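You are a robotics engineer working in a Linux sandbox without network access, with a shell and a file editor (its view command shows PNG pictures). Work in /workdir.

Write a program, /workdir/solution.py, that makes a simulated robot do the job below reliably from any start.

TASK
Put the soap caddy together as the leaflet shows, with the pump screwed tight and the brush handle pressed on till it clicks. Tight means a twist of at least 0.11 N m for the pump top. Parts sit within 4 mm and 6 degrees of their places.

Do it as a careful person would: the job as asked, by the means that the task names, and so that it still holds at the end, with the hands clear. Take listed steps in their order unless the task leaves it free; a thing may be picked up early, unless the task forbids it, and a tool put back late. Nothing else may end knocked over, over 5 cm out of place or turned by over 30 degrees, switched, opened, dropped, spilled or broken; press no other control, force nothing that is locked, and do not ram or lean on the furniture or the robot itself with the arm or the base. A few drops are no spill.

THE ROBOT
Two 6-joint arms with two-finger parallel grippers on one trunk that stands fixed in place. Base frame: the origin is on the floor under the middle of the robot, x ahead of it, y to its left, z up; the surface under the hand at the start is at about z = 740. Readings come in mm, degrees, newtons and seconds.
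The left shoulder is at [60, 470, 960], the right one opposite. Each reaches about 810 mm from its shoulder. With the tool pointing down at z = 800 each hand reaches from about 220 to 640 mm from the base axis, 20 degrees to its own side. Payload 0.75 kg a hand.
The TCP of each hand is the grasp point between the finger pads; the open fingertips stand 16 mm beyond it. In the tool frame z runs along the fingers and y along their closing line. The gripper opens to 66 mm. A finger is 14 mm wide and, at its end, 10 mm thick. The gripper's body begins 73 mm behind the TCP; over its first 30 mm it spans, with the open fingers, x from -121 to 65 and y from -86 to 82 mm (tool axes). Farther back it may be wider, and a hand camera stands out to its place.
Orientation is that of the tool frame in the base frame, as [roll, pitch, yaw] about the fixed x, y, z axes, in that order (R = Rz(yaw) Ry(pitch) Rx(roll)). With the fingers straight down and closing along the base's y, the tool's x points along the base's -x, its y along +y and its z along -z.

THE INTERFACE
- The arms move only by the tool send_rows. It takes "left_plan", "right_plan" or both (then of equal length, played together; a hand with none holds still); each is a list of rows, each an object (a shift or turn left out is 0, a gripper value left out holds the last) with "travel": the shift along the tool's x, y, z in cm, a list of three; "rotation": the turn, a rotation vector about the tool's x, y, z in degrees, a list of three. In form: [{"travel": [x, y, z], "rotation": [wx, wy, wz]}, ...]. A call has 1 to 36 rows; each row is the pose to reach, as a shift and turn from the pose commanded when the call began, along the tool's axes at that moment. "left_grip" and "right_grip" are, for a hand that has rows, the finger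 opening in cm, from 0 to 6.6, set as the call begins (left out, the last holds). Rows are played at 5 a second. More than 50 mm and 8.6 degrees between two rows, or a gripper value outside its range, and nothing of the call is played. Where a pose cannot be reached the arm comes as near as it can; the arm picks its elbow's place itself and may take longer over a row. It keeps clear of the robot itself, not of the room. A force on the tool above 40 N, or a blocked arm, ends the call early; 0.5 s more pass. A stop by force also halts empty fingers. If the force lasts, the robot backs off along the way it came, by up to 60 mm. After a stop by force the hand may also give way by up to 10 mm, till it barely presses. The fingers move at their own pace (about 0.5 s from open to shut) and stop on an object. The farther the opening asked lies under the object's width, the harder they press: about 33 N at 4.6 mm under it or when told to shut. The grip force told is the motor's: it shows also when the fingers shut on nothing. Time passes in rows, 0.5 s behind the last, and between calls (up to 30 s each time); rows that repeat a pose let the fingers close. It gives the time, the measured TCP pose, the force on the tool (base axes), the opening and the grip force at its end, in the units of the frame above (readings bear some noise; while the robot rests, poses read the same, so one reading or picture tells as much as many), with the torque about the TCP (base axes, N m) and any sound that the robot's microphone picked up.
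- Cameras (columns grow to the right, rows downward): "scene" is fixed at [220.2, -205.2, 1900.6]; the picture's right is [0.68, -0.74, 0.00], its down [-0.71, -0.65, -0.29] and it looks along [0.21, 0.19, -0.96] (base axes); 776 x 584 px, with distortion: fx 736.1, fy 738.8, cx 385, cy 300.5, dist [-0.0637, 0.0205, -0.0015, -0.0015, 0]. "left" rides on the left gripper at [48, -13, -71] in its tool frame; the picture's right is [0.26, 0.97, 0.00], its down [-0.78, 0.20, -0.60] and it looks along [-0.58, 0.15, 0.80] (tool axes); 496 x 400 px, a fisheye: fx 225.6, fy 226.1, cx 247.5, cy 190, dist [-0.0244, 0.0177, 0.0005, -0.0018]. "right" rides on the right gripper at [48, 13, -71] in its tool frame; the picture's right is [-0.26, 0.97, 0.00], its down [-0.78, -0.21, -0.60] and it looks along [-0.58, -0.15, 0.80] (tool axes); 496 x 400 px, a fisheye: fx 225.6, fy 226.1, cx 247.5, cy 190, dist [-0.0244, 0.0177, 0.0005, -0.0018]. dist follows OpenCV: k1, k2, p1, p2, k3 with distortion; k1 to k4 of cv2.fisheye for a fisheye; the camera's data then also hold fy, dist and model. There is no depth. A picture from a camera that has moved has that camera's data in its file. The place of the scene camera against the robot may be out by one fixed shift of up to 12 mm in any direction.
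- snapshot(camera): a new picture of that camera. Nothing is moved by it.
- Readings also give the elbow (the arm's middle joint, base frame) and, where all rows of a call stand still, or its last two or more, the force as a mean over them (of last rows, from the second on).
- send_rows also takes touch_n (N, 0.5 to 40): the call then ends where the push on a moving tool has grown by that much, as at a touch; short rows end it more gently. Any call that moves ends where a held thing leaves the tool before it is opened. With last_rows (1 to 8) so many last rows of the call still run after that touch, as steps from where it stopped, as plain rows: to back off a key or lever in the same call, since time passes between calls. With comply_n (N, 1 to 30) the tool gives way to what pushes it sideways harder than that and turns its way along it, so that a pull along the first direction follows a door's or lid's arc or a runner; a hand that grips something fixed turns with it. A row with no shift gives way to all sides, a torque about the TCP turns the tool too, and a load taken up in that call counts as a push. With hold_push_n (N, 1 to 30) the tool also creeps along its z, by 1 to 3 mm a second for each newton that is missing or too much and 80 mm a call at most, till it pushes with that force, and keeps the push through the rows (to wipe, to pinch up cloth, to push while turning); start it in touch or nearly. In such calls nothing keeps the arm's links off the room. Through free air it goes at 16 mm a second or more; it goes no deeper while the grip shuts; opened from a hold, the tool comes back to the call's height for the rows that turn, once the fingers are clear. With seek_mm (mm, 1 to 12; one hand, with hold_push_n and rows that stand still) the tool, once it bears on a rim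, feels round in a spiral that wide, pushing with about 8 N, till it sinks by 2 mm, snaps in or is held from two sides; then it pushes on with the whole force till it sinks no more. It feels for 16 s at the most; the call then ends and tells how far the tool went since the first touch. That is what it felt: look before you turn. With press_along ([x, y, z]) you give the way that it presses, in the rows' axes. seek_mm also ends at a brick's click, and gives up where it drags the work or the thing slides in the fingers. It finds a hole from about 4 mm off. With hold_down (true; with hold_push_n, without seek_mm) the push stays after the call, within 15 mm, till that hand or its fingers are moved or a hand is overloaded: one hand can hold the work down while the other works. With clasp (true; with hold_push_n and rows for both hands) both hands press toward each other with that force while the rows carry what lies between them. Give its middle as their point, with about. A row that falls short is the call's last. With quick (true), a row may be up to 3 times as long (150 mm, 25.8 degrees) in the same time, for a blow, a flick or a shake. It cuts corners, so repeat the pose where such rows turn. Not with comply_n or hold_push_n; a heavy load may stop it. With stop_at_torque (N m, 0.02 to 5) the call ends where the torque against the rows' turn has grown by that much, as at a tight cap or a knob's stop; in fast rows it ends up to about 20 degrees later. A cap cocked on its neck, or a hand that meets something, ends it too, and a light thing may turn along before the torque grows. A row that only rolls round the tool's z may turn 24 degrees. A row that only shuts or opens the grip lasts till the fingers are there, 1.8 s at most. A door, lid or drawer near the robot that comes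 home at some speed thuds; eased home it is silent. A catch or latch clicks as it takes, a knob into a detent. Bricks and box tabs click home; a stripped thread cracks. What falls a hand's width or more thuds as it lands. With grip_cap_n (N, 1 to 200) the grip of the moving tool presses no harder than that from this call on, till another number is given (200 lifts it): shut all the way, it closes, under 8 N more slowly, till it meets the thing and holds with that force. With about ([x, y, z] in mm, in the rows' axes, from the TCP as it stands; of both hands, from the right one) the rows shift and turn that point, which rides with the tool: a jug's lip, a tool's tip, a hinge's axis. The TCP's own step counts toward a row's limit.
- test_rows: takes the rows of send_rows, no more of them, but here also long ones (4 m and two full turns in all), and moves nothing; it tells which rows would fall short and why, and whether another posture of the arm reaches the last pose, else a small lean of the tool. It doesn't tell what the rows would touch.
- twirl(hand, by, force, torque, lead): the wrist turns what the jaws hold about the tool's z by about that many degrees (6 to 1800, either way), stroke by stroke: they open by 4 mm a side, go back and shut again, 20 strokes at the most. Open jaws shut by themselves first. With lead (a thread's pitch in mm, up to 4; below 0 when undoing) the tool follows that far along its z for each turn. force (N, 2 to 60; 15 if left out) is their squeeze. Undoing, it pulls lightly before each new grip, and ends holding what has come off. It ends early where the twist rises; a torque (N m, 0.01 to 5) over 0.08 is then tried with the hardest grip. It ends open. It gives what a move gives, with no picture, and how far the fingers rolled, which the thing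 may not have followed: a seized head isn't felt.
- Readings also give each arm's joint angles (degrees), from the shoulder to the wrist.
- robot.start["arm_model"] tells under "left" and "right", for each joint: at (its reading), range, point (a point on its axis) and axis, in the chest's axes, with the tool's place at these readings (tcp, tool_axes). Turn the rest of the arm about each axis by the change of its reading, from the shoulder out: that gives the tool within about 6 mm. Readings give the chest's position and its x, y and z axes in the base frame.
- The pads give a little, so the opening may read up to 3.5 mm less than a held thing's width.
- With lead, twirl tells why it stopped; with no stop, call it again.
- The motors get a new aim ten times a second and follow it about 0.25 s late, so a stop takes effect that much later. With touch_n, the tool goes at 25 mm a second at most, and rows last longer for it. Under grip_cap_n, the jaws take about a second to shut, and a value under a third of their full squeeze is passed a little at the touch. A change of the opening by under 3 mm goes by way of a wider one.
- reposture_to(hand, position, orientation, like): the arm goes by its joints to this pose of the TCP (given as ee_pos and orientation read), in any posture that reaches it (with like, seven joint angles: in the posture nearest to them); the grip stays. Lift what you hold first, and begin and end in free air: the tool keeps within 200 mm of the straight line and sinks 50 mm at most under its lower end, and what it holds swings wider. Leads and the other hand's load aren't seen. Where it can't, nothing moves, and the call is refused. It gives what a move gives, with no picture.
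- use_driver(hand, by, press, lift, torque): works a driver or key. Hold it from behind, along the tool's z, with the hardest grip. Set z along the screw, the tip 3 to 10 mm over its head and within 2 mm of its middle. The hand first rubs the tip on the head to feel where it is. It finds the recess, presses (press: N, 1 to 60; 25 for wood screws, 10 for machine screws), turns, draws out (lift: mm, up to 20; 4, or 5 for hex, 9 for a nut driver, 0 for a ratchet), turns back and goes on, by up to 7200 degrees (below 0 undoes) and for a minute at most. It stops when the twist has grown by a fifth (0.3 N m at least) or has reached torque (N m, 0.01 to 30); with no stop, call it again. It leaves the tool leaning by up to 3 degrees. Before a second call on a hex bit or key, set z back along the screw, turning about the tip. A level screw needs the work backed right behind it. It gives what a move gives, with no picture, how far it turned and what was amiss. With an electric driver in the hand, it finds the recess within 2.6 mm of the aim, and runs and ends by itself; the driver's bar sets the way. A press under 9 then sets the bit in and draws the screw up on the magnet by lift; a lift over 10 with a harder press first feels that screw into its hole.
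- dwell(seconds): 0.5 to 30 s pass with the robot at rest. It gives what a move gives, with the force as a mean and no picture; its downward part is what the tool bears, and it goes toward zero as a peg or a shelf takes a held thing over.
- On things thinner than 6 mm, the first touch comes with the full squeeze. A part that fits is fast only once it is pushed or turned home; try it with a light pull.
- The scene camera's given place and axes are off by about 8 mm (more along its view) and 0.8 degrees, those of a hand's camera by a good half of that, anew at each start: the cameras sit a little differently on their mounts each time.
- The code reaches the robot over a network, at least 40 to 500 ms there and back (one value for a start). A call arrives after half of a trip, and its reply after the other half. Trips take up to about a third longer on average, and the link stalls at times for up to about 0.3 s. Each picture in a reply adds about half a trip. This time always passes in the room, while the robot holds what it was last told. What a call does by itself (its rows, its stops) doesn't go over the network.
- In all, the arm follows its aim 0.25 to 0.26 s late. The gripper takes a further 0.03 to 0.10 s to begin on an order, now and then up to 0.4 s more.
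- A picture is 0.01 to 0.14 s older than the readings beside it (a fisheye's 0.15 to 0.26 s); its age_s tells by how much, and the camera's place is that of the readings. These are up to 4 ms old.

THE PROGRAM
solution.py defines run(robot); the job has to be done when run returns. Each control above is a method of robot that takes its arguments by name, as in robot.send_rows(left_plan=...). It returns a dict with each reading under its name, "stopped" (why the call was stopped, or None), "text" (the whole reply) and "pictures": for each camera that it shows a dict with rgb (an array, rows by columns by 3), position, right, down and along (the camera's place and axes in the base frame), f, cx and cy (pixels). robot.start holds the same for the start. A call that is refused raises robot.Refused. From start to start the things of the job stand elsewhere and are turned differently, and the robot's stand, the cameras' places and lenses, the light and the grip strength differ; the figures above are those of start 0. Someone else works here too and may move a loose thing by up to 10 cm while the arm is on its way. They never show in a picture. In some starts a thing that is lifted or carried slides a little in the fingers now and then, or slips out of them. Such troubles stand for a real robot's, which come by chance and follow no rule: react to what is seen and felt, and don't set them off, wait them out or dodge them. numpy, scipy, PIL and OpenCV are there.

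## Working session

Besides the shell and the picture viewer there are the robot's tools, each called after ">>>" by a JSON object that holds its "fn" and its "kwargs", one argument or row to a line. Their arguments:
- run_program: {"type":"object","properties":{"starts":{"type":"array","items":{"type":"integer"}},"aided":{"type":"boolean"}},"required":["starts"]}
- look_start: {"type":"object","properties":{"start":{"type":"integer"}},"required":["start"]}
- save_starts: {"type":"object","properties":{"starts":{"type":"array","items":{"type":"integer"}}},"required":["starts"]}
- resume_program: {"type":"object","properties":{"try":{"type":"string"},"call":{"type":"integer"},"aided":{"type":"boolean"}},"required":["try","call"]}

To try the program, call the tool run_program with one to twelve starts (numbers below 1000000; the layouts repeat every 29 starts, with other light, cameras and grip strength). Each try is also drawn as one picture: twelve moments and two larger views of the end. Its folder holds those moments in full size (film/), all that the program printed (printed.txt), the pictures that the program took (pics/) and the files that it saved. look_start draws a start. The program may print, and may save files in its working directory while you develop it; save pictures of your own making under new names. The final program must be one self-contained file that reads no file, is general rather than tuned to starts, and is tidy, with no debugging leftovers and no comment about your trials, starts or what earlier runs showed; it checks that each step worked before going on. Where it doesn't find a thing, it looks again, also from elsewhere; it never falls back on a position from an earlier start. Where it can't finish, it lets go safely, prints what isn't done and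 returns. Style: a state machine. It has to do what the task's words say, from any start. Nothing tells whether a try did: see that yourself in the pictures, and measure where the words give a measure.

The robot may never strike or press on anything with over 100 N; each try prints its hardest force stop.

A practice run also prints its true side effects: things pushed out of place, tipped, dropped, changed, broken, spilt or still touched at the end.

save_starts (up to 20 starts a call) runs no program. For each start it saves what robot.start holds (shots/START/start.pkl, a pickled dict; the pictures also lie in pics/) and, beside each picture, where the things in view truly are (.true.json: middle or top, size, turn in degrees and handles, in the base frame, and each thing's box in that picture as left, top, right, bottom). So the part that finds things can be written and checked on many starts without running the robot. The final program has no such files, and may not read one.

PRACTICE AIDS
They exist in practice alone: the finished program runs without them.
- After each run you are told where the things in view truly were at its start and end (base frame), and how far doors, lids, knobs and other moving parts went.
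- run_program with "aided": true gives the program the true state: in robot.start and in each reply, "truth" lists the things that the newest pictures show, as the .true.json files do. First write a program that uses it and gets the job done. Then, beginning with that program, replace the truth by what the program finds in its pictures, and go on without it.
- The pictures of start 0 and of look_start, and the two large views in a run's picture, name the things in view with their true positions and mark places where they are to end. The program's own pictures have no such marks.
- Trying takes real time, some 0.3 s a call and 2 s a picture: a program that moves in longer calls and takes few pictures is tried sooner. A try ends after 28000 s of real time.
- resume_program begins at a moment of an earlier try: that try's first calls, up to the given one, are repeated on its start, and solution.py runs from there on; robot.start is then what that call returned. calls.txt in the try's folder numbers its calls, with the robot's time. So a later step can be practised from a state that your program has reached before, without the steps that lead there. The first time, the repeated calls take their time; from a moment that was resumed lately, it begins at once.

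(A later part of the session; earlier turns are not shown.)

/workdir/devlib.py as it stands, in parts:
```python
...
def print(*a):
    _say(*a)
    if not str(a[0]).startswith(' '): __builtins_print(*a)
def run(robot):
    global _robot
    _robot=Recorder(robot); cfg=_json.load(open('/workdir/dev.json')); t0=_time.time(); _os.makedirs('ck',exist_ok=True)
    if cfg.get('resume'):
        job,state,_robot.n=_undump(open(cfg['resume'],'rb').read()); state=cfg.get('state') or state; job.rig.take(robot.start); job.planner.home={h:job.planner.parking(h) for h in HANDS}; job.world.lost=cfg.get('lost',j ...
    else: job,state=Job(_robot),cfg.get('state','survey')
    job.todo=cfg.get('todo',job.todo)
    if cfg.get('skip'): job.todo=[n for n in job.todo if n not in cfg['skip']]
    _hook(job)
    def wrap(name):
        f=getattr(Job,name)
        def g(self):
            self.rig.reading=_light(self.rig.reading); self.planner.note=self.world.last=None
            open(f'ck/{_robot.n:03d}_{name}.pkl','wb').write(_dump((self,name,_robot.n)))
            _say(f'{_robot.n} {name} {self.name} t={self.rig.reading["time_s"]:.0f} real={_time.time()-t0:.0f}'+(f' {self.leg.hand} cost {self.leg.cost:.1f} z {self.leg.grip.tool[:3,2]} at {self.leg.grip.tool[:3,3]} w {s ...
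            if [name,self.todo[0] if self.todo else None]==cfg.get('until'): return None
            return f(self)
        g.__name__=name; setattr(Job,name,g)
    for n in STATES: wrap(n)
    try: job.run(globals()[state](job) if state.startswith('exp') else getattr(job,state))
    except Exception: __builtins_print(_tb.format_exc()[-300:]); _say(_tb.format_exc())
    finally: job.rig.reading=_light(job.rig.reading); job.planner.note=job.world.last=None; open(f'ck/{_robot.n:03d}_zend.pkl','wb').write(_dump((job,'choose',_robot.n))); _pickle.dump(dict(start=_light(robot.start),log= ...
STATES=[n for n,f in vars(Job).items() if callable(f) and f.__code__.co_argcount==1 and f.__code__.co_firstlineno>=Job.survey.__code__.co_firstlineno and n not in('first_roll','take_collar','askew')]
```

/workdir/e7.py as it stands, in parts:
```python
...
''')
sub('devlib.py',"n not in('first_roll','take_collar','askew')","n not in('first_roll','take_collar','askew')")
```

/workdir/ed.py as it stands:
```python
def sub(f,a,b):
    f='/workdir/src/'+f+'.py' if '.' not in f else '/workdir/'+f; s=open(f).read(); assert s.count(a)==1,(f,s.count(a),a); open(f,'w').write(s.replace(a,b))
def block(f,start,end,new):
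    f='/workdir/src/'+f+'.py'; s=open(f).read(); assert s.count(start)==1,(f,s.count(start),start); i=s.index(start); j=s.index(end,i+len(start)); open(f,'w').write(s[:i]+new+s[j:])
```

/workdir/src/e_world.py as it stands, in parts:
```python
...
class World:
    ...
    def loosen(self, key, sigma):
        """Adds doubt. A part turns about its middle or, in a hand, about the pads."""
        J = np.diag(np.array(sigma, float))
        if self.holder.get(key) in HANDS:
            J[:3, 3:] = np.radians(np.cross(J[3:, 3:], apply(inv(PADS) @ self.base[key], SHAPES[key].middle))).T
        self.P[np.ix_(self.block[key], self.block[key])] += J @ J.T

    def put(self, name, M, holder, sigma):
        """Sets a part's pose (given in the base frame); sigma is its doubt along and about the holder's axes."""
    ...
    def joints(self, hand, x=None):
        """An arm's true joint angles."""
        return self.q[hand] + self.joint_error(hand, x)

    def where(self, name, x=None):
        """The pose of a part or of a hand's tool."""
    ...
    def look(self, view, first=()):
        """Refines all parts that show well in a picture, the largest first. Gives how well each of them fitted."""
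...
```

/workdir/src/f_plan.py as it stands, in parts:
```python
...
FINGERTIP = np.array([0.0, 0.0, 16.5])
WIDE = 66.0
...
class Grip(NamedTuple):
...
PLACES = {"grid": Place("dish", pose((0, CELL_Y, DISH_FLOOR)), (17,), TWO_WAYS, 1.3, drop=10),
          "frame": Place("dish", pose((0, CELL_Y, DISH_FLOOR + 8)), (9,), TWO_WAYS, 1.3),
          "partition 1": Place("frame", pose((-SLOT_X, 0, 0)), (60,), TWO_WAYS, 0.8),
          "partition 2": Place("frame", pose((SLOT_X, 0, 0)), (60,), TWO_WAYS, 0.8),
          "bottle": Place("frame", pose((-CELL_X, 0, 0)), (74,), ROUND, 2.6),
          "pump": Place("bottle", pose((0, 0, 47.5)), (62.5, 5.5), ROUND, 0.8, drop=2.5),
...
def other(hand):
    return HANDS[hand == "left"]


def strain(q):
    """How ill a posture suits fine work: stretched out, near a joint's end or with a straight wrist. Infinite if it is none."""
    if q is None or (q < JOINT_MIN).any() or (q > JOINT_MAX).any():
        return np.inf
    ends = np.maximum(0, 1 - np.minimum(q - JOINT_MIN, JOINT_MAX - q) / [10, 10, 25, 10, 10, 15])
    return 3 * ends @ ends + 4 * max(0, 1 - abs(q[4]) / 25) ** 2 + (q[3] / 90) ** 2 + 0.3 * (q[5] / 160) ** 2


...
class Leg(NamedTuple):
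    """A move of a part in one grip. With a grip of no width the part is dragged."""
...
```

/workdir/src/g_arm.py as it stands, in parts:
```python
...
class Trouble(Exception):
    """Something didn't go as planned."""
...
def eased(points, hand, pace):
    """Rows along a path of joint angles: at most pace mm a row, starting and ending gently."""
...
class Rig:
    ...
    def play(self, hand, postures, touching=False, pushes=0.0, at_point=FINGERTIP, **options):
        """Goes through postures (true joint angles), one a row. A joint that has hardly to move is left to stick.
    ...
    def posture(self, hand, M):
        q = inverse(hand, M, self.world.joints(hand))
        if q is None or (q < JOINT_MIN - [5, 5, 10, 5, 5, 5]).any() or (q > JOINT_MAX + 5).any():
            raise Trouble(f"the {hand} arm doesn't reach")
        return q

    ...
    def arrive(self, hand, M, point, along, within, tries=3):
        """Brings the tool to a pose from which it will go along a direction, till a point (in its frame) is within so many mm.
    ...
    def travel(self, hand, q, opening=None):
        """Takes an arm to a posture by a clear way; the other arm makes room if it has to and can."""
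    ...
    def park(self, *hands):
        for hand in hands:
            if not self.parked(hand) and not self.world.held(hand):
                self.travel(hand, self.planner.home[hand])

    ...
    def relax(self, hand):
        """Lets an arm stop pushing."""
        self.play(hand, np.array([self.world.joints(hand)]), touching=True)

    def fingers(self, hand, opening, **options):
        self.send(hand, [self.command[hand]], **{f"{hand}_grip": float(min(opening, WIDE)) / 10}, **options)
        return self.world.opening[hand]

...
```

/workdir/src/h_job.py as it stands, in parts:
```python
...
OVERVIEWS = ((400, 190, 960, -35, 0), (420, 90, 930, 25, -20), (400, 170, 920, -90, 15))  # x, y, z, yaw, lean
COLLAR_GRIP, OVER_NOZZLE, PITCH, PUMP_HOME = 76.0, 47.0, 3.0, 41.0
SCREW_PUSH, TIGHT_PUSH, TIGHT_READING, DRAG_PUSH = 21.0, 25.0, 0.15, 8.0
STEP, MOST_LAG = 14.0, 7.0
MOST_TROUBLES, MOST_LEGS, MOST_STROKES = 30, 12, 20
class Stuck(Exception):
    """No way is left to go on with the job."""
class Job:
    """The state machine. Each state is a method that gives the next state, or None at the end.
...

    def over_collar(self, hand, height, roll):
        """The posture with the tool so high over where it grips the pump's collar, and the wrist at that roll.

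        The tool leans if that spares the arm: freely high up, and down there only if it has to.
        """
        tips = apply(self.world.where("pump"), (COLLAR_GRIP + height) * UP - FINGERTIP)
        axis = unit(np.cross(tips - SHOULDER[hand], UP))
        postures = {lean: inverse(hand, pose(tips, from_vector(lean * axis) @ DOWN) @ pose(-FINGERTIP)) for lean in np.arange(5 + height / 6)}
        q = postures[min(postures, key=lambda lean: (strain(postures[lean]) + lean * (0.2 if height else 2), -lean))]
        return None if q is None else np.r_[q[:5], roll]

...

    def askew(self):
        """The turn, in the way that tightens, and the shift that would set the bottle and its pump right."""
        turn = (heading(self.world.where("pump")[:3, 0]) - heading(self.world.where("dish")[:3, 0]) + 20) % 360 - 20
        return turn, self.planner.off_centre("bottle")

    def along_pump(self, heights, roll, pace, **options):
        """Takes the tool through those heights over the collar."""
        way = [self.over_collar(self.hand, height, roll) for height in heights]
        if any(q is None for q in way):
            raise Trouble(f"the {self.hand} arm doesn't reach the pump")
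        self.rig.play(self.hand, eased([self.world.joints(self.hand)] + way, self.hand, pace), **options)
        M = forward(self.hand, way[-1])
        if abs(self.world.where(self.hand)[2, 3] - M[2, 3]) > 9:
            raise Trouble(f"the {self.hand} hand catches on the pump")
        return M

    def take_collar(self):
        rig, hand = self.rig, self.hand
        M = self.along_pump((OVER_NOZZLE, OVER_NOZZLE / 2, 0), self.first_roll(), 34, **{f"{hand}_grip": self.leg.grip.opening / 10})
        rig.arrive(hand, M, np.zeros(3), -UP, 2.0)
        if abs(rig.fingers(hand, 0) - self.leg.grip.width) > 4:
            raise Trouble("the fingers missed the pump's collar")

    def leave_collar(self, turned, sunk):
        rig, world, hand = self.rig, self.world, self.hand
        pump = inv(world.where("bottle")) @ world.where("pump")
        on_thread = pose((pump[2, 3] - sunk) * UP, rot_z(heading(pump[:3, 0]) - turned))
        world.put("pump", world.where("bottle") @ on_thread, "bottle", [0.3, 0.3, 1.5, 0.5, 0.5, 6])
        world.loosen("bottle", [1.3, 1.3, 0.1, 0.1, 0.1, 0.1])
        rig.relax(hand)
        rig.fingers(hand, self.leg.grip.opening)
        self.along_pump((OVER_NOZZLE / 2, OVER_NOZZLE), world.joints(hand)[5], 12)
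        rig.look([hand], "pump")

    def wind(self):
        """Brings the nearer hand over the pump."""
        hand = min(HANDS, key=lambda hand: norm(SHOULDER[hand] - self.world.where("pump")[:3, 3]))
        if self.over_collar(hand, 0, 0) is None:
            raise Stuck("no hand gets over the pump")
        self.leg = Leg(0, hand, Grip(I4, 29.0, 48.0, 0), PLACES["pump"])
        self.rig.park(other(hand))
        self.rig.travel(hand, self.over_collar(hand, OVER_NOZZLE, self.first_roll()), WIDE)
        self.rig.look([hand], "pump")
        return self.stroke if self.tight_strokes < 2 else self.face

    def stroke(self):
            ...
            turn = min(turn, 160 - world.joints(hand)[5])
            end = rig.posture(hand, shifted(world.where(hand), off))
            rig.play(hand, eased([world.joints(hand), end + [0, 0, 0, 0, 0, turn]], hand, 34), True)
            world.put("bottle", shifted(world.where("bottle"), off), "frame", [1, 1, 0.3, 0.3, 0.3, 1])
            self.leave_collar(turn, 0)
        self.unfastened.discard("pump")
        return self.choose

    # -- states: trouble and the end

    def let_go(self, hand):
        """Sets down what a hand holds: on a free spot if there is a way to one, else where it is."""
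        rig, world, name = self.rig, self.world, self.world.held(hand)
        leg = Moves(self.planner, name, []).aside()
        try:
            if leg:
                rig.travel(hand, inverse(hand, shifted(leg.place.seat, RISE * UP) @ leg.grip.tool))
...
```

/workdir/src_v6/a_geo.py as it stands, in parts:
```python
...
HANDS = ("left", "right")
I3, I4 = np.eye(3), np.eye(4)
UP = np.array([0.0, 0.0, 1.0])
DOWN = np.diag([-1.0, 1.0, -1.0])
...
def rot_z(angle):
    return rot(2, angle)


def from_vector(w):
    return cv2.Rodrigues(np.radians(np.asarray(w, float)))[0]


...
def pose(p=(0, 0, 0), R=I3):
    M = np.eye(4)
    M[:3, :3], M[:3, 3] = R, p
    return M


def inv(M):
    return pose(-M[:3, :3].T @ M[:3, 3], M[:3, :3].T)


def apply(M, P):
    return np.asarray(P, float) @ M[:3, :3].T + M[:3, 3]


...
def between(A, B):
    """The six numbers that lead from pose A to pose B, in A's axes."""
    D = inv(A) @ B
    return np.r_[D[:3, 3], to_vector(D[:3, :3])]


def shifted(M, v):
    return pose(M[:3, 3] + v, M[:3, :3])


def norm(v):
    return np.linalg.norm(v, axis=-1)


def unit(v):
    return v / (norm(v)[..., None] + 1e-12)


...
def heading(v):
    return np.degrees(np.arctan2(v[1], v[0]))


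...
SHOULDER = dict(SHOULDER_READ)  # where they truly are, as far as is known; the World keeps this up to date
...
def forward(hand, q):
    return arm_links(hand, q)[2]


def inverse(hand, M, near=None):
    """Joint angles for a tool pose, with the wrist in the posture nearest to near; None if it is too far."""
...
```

```bash
cd /workdir; export OMP_NUM_THREADS=1 OPENBLAS_NUM_THREADS=1; cp -r src src_v7; sed -n '/^def with_nozzle/,/^$/p' src/b_shape.py; grep -n "^FINGER" src/c_hand.py; python - <<'EOF'
from ed import *
sub('h_job','COLLAR_GRIP, OVER_NOZZLE, PITCH, PUMP_HOME = 76.0, 47.0, 3.0, 41.0\n',
'''AT_COLLAR, AT_HEAD, OVER_NOZZLE = 76.0, 94.0, 123.0  # heights of the tool along the pump
PUMP_WIDTH, PUMP_OPENING, PITCH, PUMP_HOME = {AT_COLLAR: 29.0, AT_HEAD: 21.0}, 48.0, 3.0, 41.0
''')
block('h_job','    def over_collar(self, hand, height, roll):','    def askew(self):','''    def over_pump(self, hand, height, roll):
        """The posture with the tool at that height along the pump, and the wrist at that roll.

        The tool leans if that spares the arm: freely high up, and where it grips only if it has to.
        """
        tips, above = apply(self.world.where("pump"), height * UP - FINGERTIP), max(height - AT_HEAD, 0)
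        axis = unit(np.cross(tips - SHOULDER[hand], UP))
        postures = {lean: inverse(hand, pose(tips, from_vector(lean * axis) @ DOWN) @ pose(-FINGERTIP)) for lean in np.arange(5 + above / 4)}
        q = postures[min(postures, key=lambda lean: (strain(postures[lean]) + lean * (0.2 if above else 2), -lean))]
        return None if q is None else np.r_[q[:5], roll]

    def first_roll(self):
        """The roll that has the nozzle between the fingers, with the wrist wound back."""
        tool = forward(self.hand, self.over_pump(self.hand, AT_HEAD, 0))
        return np.clip(heading(tool[:3, :3].T @ self.world.where("pump")[:3, 1]) % 180 - 180, -155, -25)

''')
block('h_job','    def along_pump(self, heights, roll, pace, **options):','    # -- states: trouble and the end','''    def along_pump(self, heights, roll, pace, **options):
        """Takes the tool through those heights along the pump."""
        way = [self.over_pump(self.hand, height, roll) for height in heights]
        if any(q is None for q in way):
            raise Trouble(f"the {self.hand} arm doesn't reach the pump")
        self.rig.play(self.hand, eased([self.world.joints(self.hand)] + way, self.hand, pace), **options)
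        M = forward(self.hand, way[-1])
        if abs(self.world.where(self.hand)[2, 3] - M[2, 3]) > 9:
            raise Trouble(f"the {self.hand} hand catches on the pump")
        return M

    def take_pump(self, height):
        rig, hand = self.rig, self.hand
        M = self.along_pump((OVER_NOZZLE, AT_HEAD, height), self.first_roll(), 34, **{f"{hand}_grip": PUMP_OPENING / 10})
        rig.arrive(hand, M, np.zeros(3), -UP, 1.5)
        if abs(rig.fingers(hand, 0) - PUMP_WIDTH[height]) > 4:
            raise Trouble("the fingers missed the pump")

    def leave_pump(self, turned, sunk):
        rig, world, hand = self.rig, self.world, self.hand
        pump = inv(world.where("bottle")) @ world.where("pump")
        on_thread = pose((pump[2, 3] - sunk) * UP, rot_z(heading(pump[:3, 0]) - turned))
        world.put("pump", world.where("bottle") @ on_thread, "bottle", [0.3, 0.3, 1.5, 0.5, 0.5, 6])
        world.loosen("bottle", [1.3, 1.3, 0.1, 0.1, 0.1, 0.1])
        rig.relax(hand)
        rig.fingers(hand, PUMP_OPENING)
        self.along_pump((AT_HEAD + 5, OVER_NOZZLE), world.joints(hand)[5], 12)
        rig.look([hand], "pump")

    def wind(self):
        """Brings the nearer hand over the pump."""
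        hand = min(HANDS, key=lambda hand: norm(SHOULDER[hand] - self.world.where("pump")[:3, 3]))
        if self.over_pump(hand, AT_HEAD, 0) is None:
            raise Stuck("no hand gets over the pump")
        self.leg = Leg(0, hand, Grip(I4, PUMP_WIDTH[AT_HEAD], PUMP_OPENING, 0), PLACES["pump"])
        self.rig.park(other(hand))
        self.rig.travel(hand, self.over_pump(hand, OVER_NOZZLE, self.first_roll()), WIDE)
        self.rig.look([hand], "pump")
        return self.stroke if self.tight_strokes < 2 else self.face

    def stroke(self):
        """Half a turn of the pump. The hand bears down, so that the bottle stands still till the thread is tight.

        It grips the pump's head; if the fingers slide down on it, their tips come to rest on the collar.
        """
        rig, world, hand = self.rig, self.world, self.hand
        self.strokes += 1
        if self.strokes > MOST_STROKES:
            raise Stuck("the pump doesn't get tight")
        self.take_pump(AT_HEAD)
        start, top, twists = world.joints(hand), world.where(hand), []
        push = TIGHT_PUSH if self.tight_strokes else SCREW_PUSH
        down = (rig.posture(hand, shifted(top, -UP)) - start) * [1, 1, 1, 1, 1, 0]
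        for rows in np.array_split(np.linspace(0, 1, 24), 3):
            depths = np.clip((top - world.where(hand))[2, 3] - 0.7, 0, 6) + (rows - rows[0]) * PITCH / 2
            postures = start + np.outer(depths, down) + np.outer(rows, [0, 0, 0, 0, 0, 180])
            rig.play(hand, postures, True, push * np.minimum(0.4 + 10 * rows, 1), np.zeros(3))
            twists.append(rig.reading[f"{hand}_moment"][2])
        stiff = np.mean(twists[1:]) > TIGHT_READING
        self.leave_pump(180, 0 if stiff else PITCH / 2)
        height = between(world.where("bottle"), world.where("pump"))[2]
        print("  twists", twists, rig.reading[hand + "_wrist_force"], between(world.where("bottle"), world.where("pump")))  # DEV
        if height < PUMP_HOME:
            self.tight_strokes += 1 if stiff else 0.4
        return self.stroke if self.tight_strokes < 2 else self.face

    def face(self):
        """Turns the bottle by its pump till the nozzle points to the front, and sets it in the middle of its cell."""
        rig, world, hand = self.rig, self.world, self.hand
        for tries in range(6):
            turn, off = self.askew()
            print("  face", turn, off)  # DEV
            if abs(turn) < 3 and norm(off) < 1.4 + 0.4 * tries:
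                break
            self.take_pump(AT_COLLAR)
            turn = min(turn, 160 - world.joints(hand)[5])
            end = rig.posture(hand, shifted(world.where(hand), off))
            rig.play(hand, eased([world.joints(hand), end + [0, 0, 0, 0, 0, turn]], hand, 34), True)
            world.put("bottle", shifted(world.where("bottle"), off), "frame", [1, 1, 0.3, 0.3, 0.3, 1])
            self.leave_pump(turn, 0)
        self.unfastened.discard("pump")
        return self.choose

''')
sub('devlib.py',"    if cfg.get('skip'): job.todo=[n for n in job.todo if n not in cfg['skip']]\n","""    if cfg.get('only'):
        stock=Job.take_stock
        def only(self): stock(self); self.todo=[n for n in self.todo if n in cfg['only']]
        Job.take_stock=only
""")
sub('devlib.py',"('first_roll','take_collar','askew')","('first_roll','askew')")
EOF
echo '{"only":["pump"],"until":["face","pump"]}' > dev.json; ./mk.sh devlib.py
```

```text
def with_nozzle(s):
    s.box(BLACK, (-3.7, -35.3, 94), (3.7, -10, 100.3), 4)
    return s.done()

2:FINGER_TIP = np.array([(8.4, 0.7, 17.2), (-1.4, 0.1, 15.8), (-1.4, 2, 15.8)])
3:FINGER_WINDOW = np.array([(0.2, 2.8, -6.2), (-11.2, 5.7, -39.9)])
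4:FINGER_KNEE = np.array([(19.3, 23.55, -36), (19.3, 5.6, -36), (-19.75, 5.2, -36), (-19.75, 22, -36)])
5:FINGER_ROOT = np.array([(x, y, z) for x, z in ((26, -55), (-25.5, -55), (21, -74), (-21, -74)) for y in (6.8, 27)])
```

>>> {"fn": "run_program", "kwargs": {
  "starts": [203,208,195,196,206],
  "aided": true
}}

```text
start 203: the program ran to its end; ended at 1070 s after 322 calls; force stops 0; side effects: none; picture: runs/045_start203/film.png
truly, at the start (base frame, mm): drip dish middle [365.0, 6.0, 758.0], turned -100.0 degrees; bamboo grid middle [488.0, 7.0, 744.0], turned -88.0 degrees; caddy frame middle [549.0, 246.0, 770.0], turned -95.0 degrees; bamboo partition middle [611.0, -156.0, 785.0], turned -106.0 degrees; bamboo partition middle [599.0, -200.0, 785.0], turned -106.0 degrees; soap bottle middle [339.0, -223.0, 795.0], turned 162.0 degrees; brush head middle [456.0, -175.0, 761.0], turned -98.0 degrees; cloth rail middle [406.0, 262.0, 747.0], turned -100.0 degrees; pump top middle [624.0, 100.0, 759.0], turned -119.0 degrees; brush handle middle [609.0, -85.0, 767.0], turned 125.0 degrees; teal mailer left inner wall middle [363.0, -406.0, 741.0], turned to 0.0 degrees (shut 90.0, open 0.0); parts stand middle [598.0, -204.0, 781.0], turned -106.0 degrees; teal mailer left wall top middle [363.0, -440.0, 741.0], turned to 0.0 degrees (shut 90.0, open 0.0)
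truly, at the end (base frame, mm): drip dish middle [365.0, 6.0, 758.0], turned -100.0 degrees; bamboo grid middle [488.0, 7.0, 744.0], turned -88.0 degrees; caddy frame middle [549.0, 246.0, 770.0], turned -95.0 degrees; bamboo partition middle [611.0, -156.0, 785.0], turned -106.0 degrees; bamboo partition middle [599.0, -200.0, 785.0], turned -106.0 degrees; soap bottle middle [339.0, -223.0, 795.0], turned 162.0 degrees; brush head middle [456.0, -175.0, 761.0], turned -98.0 degrees; cloth rail middle [406.0, 262.0, 747.0], turned -100.0 degrees; pump top middle [379.0, 63.0, 767.0], turned -32.0 degrees; brush handle middle [609.0, -85.0, 767.0], turned 125.0 degrees; check valve middle [350.0, 465.0, 754.0], turned -90.0 degrees; check valve middle [350.0, 417.0, 754.0], turned -90.0 degrees; compression nut middle [360.0, 535.0, 751.0], turned -90.0 degrees; teal mailer left front ear middle [274.0, -484.0, 741.0], turned to -0.0 degrees (shut 90.0, open 0.0); teal mailer left outer wall middle [363.0, -475.0, 741.0], turned to -0.0 degrees (shut 90.0, open 0.0); teal mailer left wall top middle [363.0, -440.0, 741.0], turned to 0.0 degrees (shut 90.0, open 0.0)
truly, parts that move: teal mailer left inner wall turns from 90 (shut) to 0 (open) degrees: 0 at the start, 0 to 0 on the way, 0 at the end; teal mailer left wall top turns from 90 (shut) to 0 (open) degrees: 0 at the start, 0 to 0 on the way, 0 at the end; teal mailer left front ear turns from 90 (shut) to 0 (open) degrees: -0 at the start, -0 to -0 on the way, -0 at the end; teal mailer left outer wall turns from 90 (shut) to 0 (open) degrees: -0 at the start, -0 to -0 on the way, -0 at the end; teal mailer front wall turns from 90 (shut) to 0 (open) degrees: 0 at the start, 0 to 0 on the way, 0 at the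 end; teal mailer left back ear turns from 90 (shut) to 0 (open) degrees: 0 at the start, 0 to 0 on the way, 0 at the end
In press: the pump doesn't go home
In press: the pump doesn't go home
In press: the pump doesn't go home
In check: the pump isn't where it should be
In insert: the pump has slid in the fingers
In check: the pump isn't where it should be
In seek: the left arm fell short
Giving up: the pump isn't to be found
Not done: pump.
calls 322 real 1846 {'send_rows': 1039, 'snapshot': 193, 'dwell': 57} 00:50:55 MB 450 cpu 462

start 208: the program ran to its end; ended at 1016 s after 368 calls; force stops 0; side effects: none; picture: runs/045_start208/film.png
truly, at the start (base frame, mm): drip dish middle [387.0, 31.0, 758.0], turned -96.0 degrees; bamboo grid middle [561.0, 19.0, 744.0], turned -104.0 degrees; caddy frame middle [581.0, 266.0, 770.0], turned -127.0 degrees; bamboo partition middle [611.0, -153.0, 785.0], turned -85.0 degrees; bamboo partition middle [615.0, -198.0, 785.0], turned -85.0 degrees; soap bottle middle [358.0, -164.0, 795.0], turned 84.0 degrees; brush head middle [343.0, -257.0, 761.0], turned 91.0 degrees; cloth rail middle [399.0, 277.0, 747.0], turned -95.0 degrees; pump top middle [716.0, -287.0, 756.0], turned 170.0 degrees; brush handle middle [485.0, -219.0, 767.0], turned 34.0 degrees; teal mailer left inner wall middle [363.0, -406.0, 741.0], turned to 0.0 degrees (shut 90.0, open 0.0); teal mailer left back ear middle [452.0, -484.0, 741.0], turned to 0.0 degrees (shut 90.0, open 0.0); teal mailer left wall top middle [363.0, -440.0, 741.0], turned to 0.0 degrees (shut 90.0, open 0.0); parts stand middle [615.0, -203.0, 781.0], turned -85.0 degrees; teal mailer left lid wing middle [543.0, -494.0, 741.0], turned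 to 0.0 degrees (shut 90.0, open 0.0); teal mailer left outer wall middle [363.0, -475.0, 741.0], turned to -0.0 degrees (shut 90.0, open 0.0)
truly, at the end (base frame, mm): drip dish middle [387.0, 31.0, 758.0], turned -96.0 degrees; bamboo grid middle [561.0, 19.0, 744.0], turned -104.0 degrees; caddy frame middle [581.0, 266.0, 770.0], turned -127.0 degrees; bamboo partition middle [611.0, -153.0, 785.0], turned -85.0 degrees; bamboo partition middle [615.0, -198.0, 785.0], turned -85.0 degrees; soap bottle middle [358.0, -164.0, 795.0], turned 84.0 degrees; brush head middle [343.0, -257.0, 761.0], turned 91.0 degrees; cloth rail middle [399.0, 277.0, 747.0], turned -95.0 degrees; pump top middle [459.0, -105.0, 756.0], turned 43.0 degrees; brush handle middle [485.0, -219.0, 767.0], turned 34.0 degrees; check valve middle [350.0, 465.0, 754.0], turned -90.0 degrees; check valve middle [350.0, 417.0, 754.0], turned -90.0 degrees; teal mailer left front ear middle [274.0, -484.0, 741.0], turned to -0.0 degrees (shut 90.0, open 0.0); compression nut middle [360.0, 535.0, 751.0], turned -90.0 degrees; teal mailer left outer wall middle [363.0, -475.0, 741.0], turned to -0.0 degrees (shut 90.0, open 0.0); teal mailer left wall top middle [363.0, -440.0, 741.0], turned to 0.0 degrees (shut 90.0, open 0.0)
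truly, parts that move: teal mailer left inner wall turns from 90 (shut) to 0 (open) degrees: 0 at the start, 0 to 0 on the way, 0 at the end; teal mailer left back ear turns from 90 (shut) to 0 (open) degrees: 0 at the start, 0 to 0 on the way, 0 at the end; teal mailer left wall top turns from 90 (shut) to 0 (open) degrees: 0 at the start, 0 to 0 on the way, 0 at the end; teal mailer left lid wing turns from 90 (shut) to 0 (open) degrees: 0 at the start, 0 to 0 on the way, 0 at the end; teal mailer left outer wall turns from 90 (shut) to 0 (open) degrees: -0 at the start, -0 to -0 on the way, -0 at the end; teal mailer left front ear turns from 90 (shut) to 0 (open) degrees: -0 at the start, -0 to -0 on the way, -0 at the end; teal mailer front wall turns from 90 (shut) to 0 (open) degrees: 0 at the start, 0 to 0 on the way, 0 at the end
In press: the pump doesn't go home
In press: the pump doesn't go home
In press: the pump doesn't go home
In press: the pump doesn't go home
In press: the pump doesn't go home
In press: the pump doesn't go home
In press: the pump doesn't go home
In press: the pump doesn't go home
In press: the pump doesn't go home
In press: the pump doesn't go home
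Giving up: no way is left to move the pump
Not done: pump.
calls 368 real 1971 {'send_rows': 1134, 'snapshot': 254, 'dwell': 66} 00:52:57 MB 338 cpu 411

start 195: the program ran to its end; ended at 756 s after 193 calls; force stops 0; side effects: td pump on the floor; picture: runs/045_start195/film.png
truly, at the start (base frame, mm): drip dish middle [422.0, -81.0, 758.0], turned -90.0 degrees; bamboo grid middle [614.0, -12.0, 744.0], turned -161.0 degrees; caddy frame middle [679.0, 212.0, 770.0], turned -139.0 degrees; bamboo partition middle [674.0, -170.0, 785.0], turned -100.0 degrees; bamboo partition middle [666.0, -214.0, 785.0], turned -100.0 degrees; soap bottle middle [576.0, -285.0, 795.0], turned -106.0 degrees; brush head middle [376.0, -319.0, 761.0], turned -167.0 degrees; cloth rail middle [459.0, 165.0, 747.0], turned -84.0 degrees; pump top middle [471.0, -250.0, 756.0], turned 86.0 degrees; brush handle middle [622.0, -362.0, 767.0], turned -158.0 degrees; check valve middle [400.0, 317.0, 754.0], turned -90.0 degrees; teal mailer left inner wall middle [413.0, -506.0, 741.0], turned to 0.0 degrees (shut 90.0, open 0.0); teal mailer left wall top middle [413.0, -540.0, 741.0], turned to 0.0 degrees (shut 90.0, open 0.0); check valve middle [400.0, 365.0, 754.0], turned -90.0 degrees
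truly, at the end (base frame, mm): drip dish middle [422.0, -81.0, 758.0], turned -90.0 degrees; bamboo grid middle [614.0, -12.0, 744.0], turned -161.0 degrees; caddy frame middle [679.0, 212.0, 770.0], turned -139.0 degrees; bamboo partition middle [674.0, -170.0, 785.0], turned -100.0 degrees; bamboo partition middle [666.0, -214.0, 785.0], turned -100.0 degrees; soap bottle middle [576.0, -285.0, 795.0], turned -106.0 degrees; brush head middle [376.0, -319.0, 761.0], turned -167.0 degrees; cloth rail middle [459.0, 165.0, 747.0], turned -84.0 degrees; pump top middle [256.0, -99.0, 40.0], turned 57.0 degrees; brush handle middle [622.0, -362.0, 767.0], turned -158.0 degrees; compression nut middle [410.0, 435.0, 751.0], turned -90.0 degrees; teal mailer left front ear middle [324.0, -584.0, 741.0], turned to -0.0 degrees (shut 90.0, open 0.0); check valve middle [400.0, 365.0, 754.0], turned -90.0 degrees; teal mailer left inner wall middle [413.0, -506.0, 741.0], turned to 0.0 degrees (shut 90.0, open 0.0); teal mailer left wall top middle [413.0, -540.0, 741.0], turned to 0.0 degrees (shut 90.0, open 0.0); teal mailer left outer wall middle [413.0, -575.0, 741.0], turned to -0.0 degrees (shut 90.0, open 0.0)
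truly, parts that move: teal mailer left inner wall turns from 90 (shut) to 0 (open) degrees: 0 at the start, 0 to 0 on the way, 0 at the end; teal mailer left wall top turns from 90 (shut) to 0 (open) degrees: 0 at the start, 0 to 0 on the way, 0 at the end; teal mailer left front ear turns from 90 (shut) to 0 (open) degrees: -0 at the start, -0 to -0 on the way, -0 at the end; teal mailer left outer wall turns from 90 (shut) to 0 (open) degrees: -0 at the start, -0 to -0 on the way, -0 at the end; teal mailer front wall turns from 90 (shut) to 0 (open) degrees: 0 at the start, 0 to 0 on the way, 0 at the end; teal mailer left back ear turns from 90 (shut) to 0 (open) degrees: 0 at the start, 0 to 0 on the way, 0 at the end; teal mailer left lid wing turns from 90 (shut) to 0 (open) degrees: 0 at the start, 0 to 0 on the way, 0 at the end
In press: the pump doesn't go home
In press: the pump doesn't go home
In check: the pump isn't where it should be
Giving up: the pump isn't to be found
Not done: pump.
calls 193 real 1356 {'send_rows': 767, 'snapshot': 144, 'dwell': 30} 00:43:30 MB 448 cpu 334

start 196: the program ran to its end; ended at 750 s after 179 calls; force stops 0; side effects: none; picture: runs/045_start196/film.png
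truly, at the start (base frame, mm): drip dish middle [309.0, -14.0, 758.0], turned -91.0 degrees; bamboo grid middle [490.0, 23.0, 744.0], turned -173.0 degrees; caddy frame middle [551.0, 211.0, 770.0], turned 86.0 degrees; bamboo partition middle [546.0, -160.0, 785.0], turned -68.0 degrees; bamboo partition middle [563.0, -202.0, 785.0], turned -68.0 degrees; soap bottle middle [341.0, -186.0, 795.0], turned -98.0 degrees; brush head middle [334.0, -298.0, 761.0], turned 45.0 degrees; cloth rail middle [373.0, 234.0, 747.0], turned -62.0 degrees; pump top middle [429.0, -32.0, 756.0], turned 46.0 degrees; brush handle middle [473.0, -186.0, 767.0], turned 100.0 degrees; parts stand middle [565.0, -207.0, 781.0], turned -68.0 degrees; teal mailer left inner wall middle [313.0, -456.0, 741.0], turned to 0.0 degrees (shut 90.0, open 0.0); teal mailer left wall top middle [313.0, -490.0, 741.0], turned to 0.0 degrees (shut 90.0, open 0.0); teal mailer left outer wall middle [313.0, -525.0, 741.0], turned to -0.0 degrees (shut 90.0, open 0.0); teal mailer left back ear middle [402.0, -534.0, 741.0], turned to 0.0 degrees (shut 90.0, open 0.0); check valve middle [300.0, 367.0, 754.0], turned -90.0 degrees
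truly, at the end (base frame, mm): drip dish middle [309.0, -14.0, 758.0], turned -91.0 degrees; bamboo grid middle [490.0, 23.0, 744.0], turned -173.0 degrees; caddy frame middle [551.0, 211.0, 770.0], turned 86.0 degrees; bamboo partition middle [546.0, -160.0, 785.0], turned -68.0 degrees; bamboo partition middle [563.0, -202.0, 785.0], turned -68.0 degrees; soap bottle middle [341.0, -186.0, 795.0], turned -98.0 degrees; brush head middle [334.0, -298.0, 761.0], turned 45.0 degrees; cloth rail middle [373.0, 234.0, 747.0], turned -62.0 degrees; pump top middle [342.0, 46.0, 794.0], turned 77.0 degrees; brush handle middle [473.0, -186.0, 767.0], turned 100.0 degrees; compression nut middle [310.0, 485.0, 751.0], turned -90.0 degrees; check valve middle [300.0, 415.0, 754.0], turned -90.0 degrees; teal mailer left inner wall middle [313.0, -456.0, 741.0], turned to 0.0 degrees (shut 90.0, open 0.0); teal mailer left wall top middle [313.0, -490.0, 741.0], turned to 0.0 degrees (shut 90.0, open 0.0); hose nozzle middle [405.0, 460.0, 762.0], turned -90.0 degrees; teal mailer left outer wall middle [313.0, -525.0, 741.0], turned to -0.0 degrees (shut 90.0, open 0.0)
truly, parts that move: teal mailer left inner wall turns from 90 (shut) to 0 (open) degrees: 0 at the start, 0 to 0 on the way, 0 at the end; teal mailer left wall top turns from 90 (shut) to 0 (open) degrees: 0 at the start, 0 to 0 on the way, 0 at the end; teal mailer left outer wall turns from 90 (shut) to 0 (open) degrees: -0 at the start, -0 to -0 on the way, -0 at the end; teal mailer left back ear turns from 90 (shut) to 0 (open) degrees: 0 at the start, 0 to 0 on the way, 0 at the end; teal mailer left front ear turns from 90 (shut) to 0 (open) degrees: -0 at the start, -0 to -0 on the way, -0 at the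 end; teal mailer left lid wing turns from 90 (shut) to 0 (open) degrees: 0 at the start, 0 to 0 on the way, 0 at the end
In press: the pump doesn't go home
In check: the pump isn't where it should be
Giving up: the pump isn't to be found
Not done: pump.
calls 179 real 1244 {'send_rows': 646, 'snapshot': 132, 'dwell': 16} 00:40:45 MB 437 cpu 349

start 206: the program ran to its end; ended at 333 s after 142 calls; force stops 0; side effects: none; picture: runs/045_start206/film.png
truly, at the start (base frame, mm): drip dish middle [407.0, 53.0, 758.0], turned -92.0 degrees; bamboo grid middle [547.0, 68.0, 744.0], turned -94.0 degrees; caddy frame middle [547.0, 291.0, 770.0], turned 97.0 degrees; bamboo partition middle [628.0, -82.0, 785.0], turned -95.0 degrees; bamboo partition middle [624.0, -127.0, 785.0], turned -95.0 degrees; soap bottle middle [477.0, -118.0, 795.0], turned -9.0 degrees; brush head middle [391.0, -158.0, 761.0], turned -164.0 degrees; cloth rail middle [374.0, 305.0, 747.0], turned -85.0 degrees; pump top middle [662.0, -218.0, 756.0], turned 45.0 degrees; brush handle middle [514.0, -218.0, 767.0], turned -120.0 degrees; teal mailer left inner wall middle [363.0, -356.0, 741.0], turned to 0.0 degrees (shut 90.0, open 0.0); teal mailer left wall top middle [363.0, -390.0, 741.0], turned to 0.0 degrees (shut 90.0, open 0.0); teal mailer left outer wall middle [363.0, -425.0, 741.0], turned to -0.0 degrees (shut 90.0, open 0.0); teal mailer left front ear middle [274.0, -434.0, 741.0], turned to -0.0 degrees (shut 90.0, open 0.0); teal mailer left back ear middle [452.0, -434.0, 741.0], turned to 0.0 degrees (shut 90.0, open 0.0); parts stand middle [624.0, -132.0, 781.0], turned -95.0 degrees
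truly, at the end (base frame, mm): drip dish middle [407.0, 53.0, 758.0], turned -92.0 degrees; bamboo grid middle [547.0, 68.0, 744.0], turned -94.0 degrees; caddy frame middle [547.0, 291.0, 770.0], turned 97.0 degrees; bamboo partition middle [628.0, -82.0, 785.0], turned -95.0 degrees; bamboo partition middle [624.0, -127.0, 785.0], turned -95.0 degrees; soap bottle middle [477.0, -118.0, 795.0], turned -9.0 degrees; brush head middle [391.0, -158.0, 761.0], turned -164.0 degrees; cloth rail middle [374.0, 306.0, 747.0], turned -85.0 degrees; pump top middle [468.0, 200.0, 761.0], turned 40.0 degrees; brush handle middle [514.0, -218.0, 767.0], turned -120.0 degrees; check valve middle [350.0, 467.0, 754.0], turned -90.0 degrees; check valve middle [350.0, 515.0, 754.0], turned -90.0 degrees; teal mailer left front ear middle [274.0, -434.0, 741.0], turned to -0.0 degrees (shut 90.0, open 0.0); teal mailer left outer wall middle [363.0, -425.0, 741.0], turned to -0.0 degrees (shut 90.0, open 0.0); compression nut middle [360.0, 585.0, 751.0], turned -90.0 degrees; teal mailer front wall middle [273.0, -550.0, 741.0], turned to 0.0 degrees (shut 90.0, open 0.0)
truly, parts that move: teal mailer left inner wall turns from 90 (shut) to 0 (open) degrees: 0 at the start, 0 to 0 on the way, 0 at the end; teal mailer left wall top turns from 90 (shut) to 0 (open) degrees: 0 at the start, 0 to 0 on the way, 0 at the end; teal mailer left outer wall turns from 90 (shut) to 0 (open) degrees: -0 at the start, -0 to -0 on the way, -0 at the end; teal mailer left front ear turns from 90 (shut) to 0 (open) degrees: -0 at the start, -0 to -0 on the way, -0 at the end; teal mailer left back ear turns from 90 (shut) to 0 (open) degrees: 0 at the start, 0 to 0 on the way, 0 at the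 end; teal mailer front wall turns from 90 (shut) to 0 (open) degrees: 0 at the start, 0 to 0 on the way, 0 at the end; teal mailer left lid wing turns from 90 (shut) to 0 (open) degrees: 0 at the start, 0 to 0 on the way, 0 at the end
The pump has slid to the fingertips.
In put_back: the right arm doesn't reach
In carry: the right arm stopped: stopped in row 21 (right hand): the held thing left the tool; the commanded pose is now the measured one
The pump has slid to the fingertips.
In release: the left arm doesn't reach
In recover: the left arm doesn't reach
In recover: the left arm doesn't reach
In recover: the left arm doesn't reach
In recover: the left arm doesn't reach
In recover: the left arm doesn't reach
In recover: the left arm doesn't reach
In recover: the left arm doesn't reach
In recover: the left arm doesn't reach
In recover: the left arm doesn't reach
In recover: the left arm doesn't reach
In recover: the left arm doesn't reach
In recover: the left arm doesn't reach
In recover: the left arm doesn't reach
In recover: the left arm doesn't reach
In recover: the left arm doesn't reach
In recover: the left arm doesn't reach
In recover: the left arm doesn't reach
In recover: the left arm doesn't reach
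In recover: the left arm doesn't reach
In recover: the left arm doesn't reach
In recover: the left arm doesn't reach
In recover: the left arm doesn't reach
In recover: the left arm doesn't reach
In recover: the left arm doesn't reach
In recover: the left arm doesn't reach
In recover: the left arm doesn't reach
In recover: the left arm doesn't reach
Not done: pump.
calls 142 real 526 {'send_rows': 237, 'snapshot': 49, 'dwell': 52} 00:28:53 MB 310 cpu 114
```

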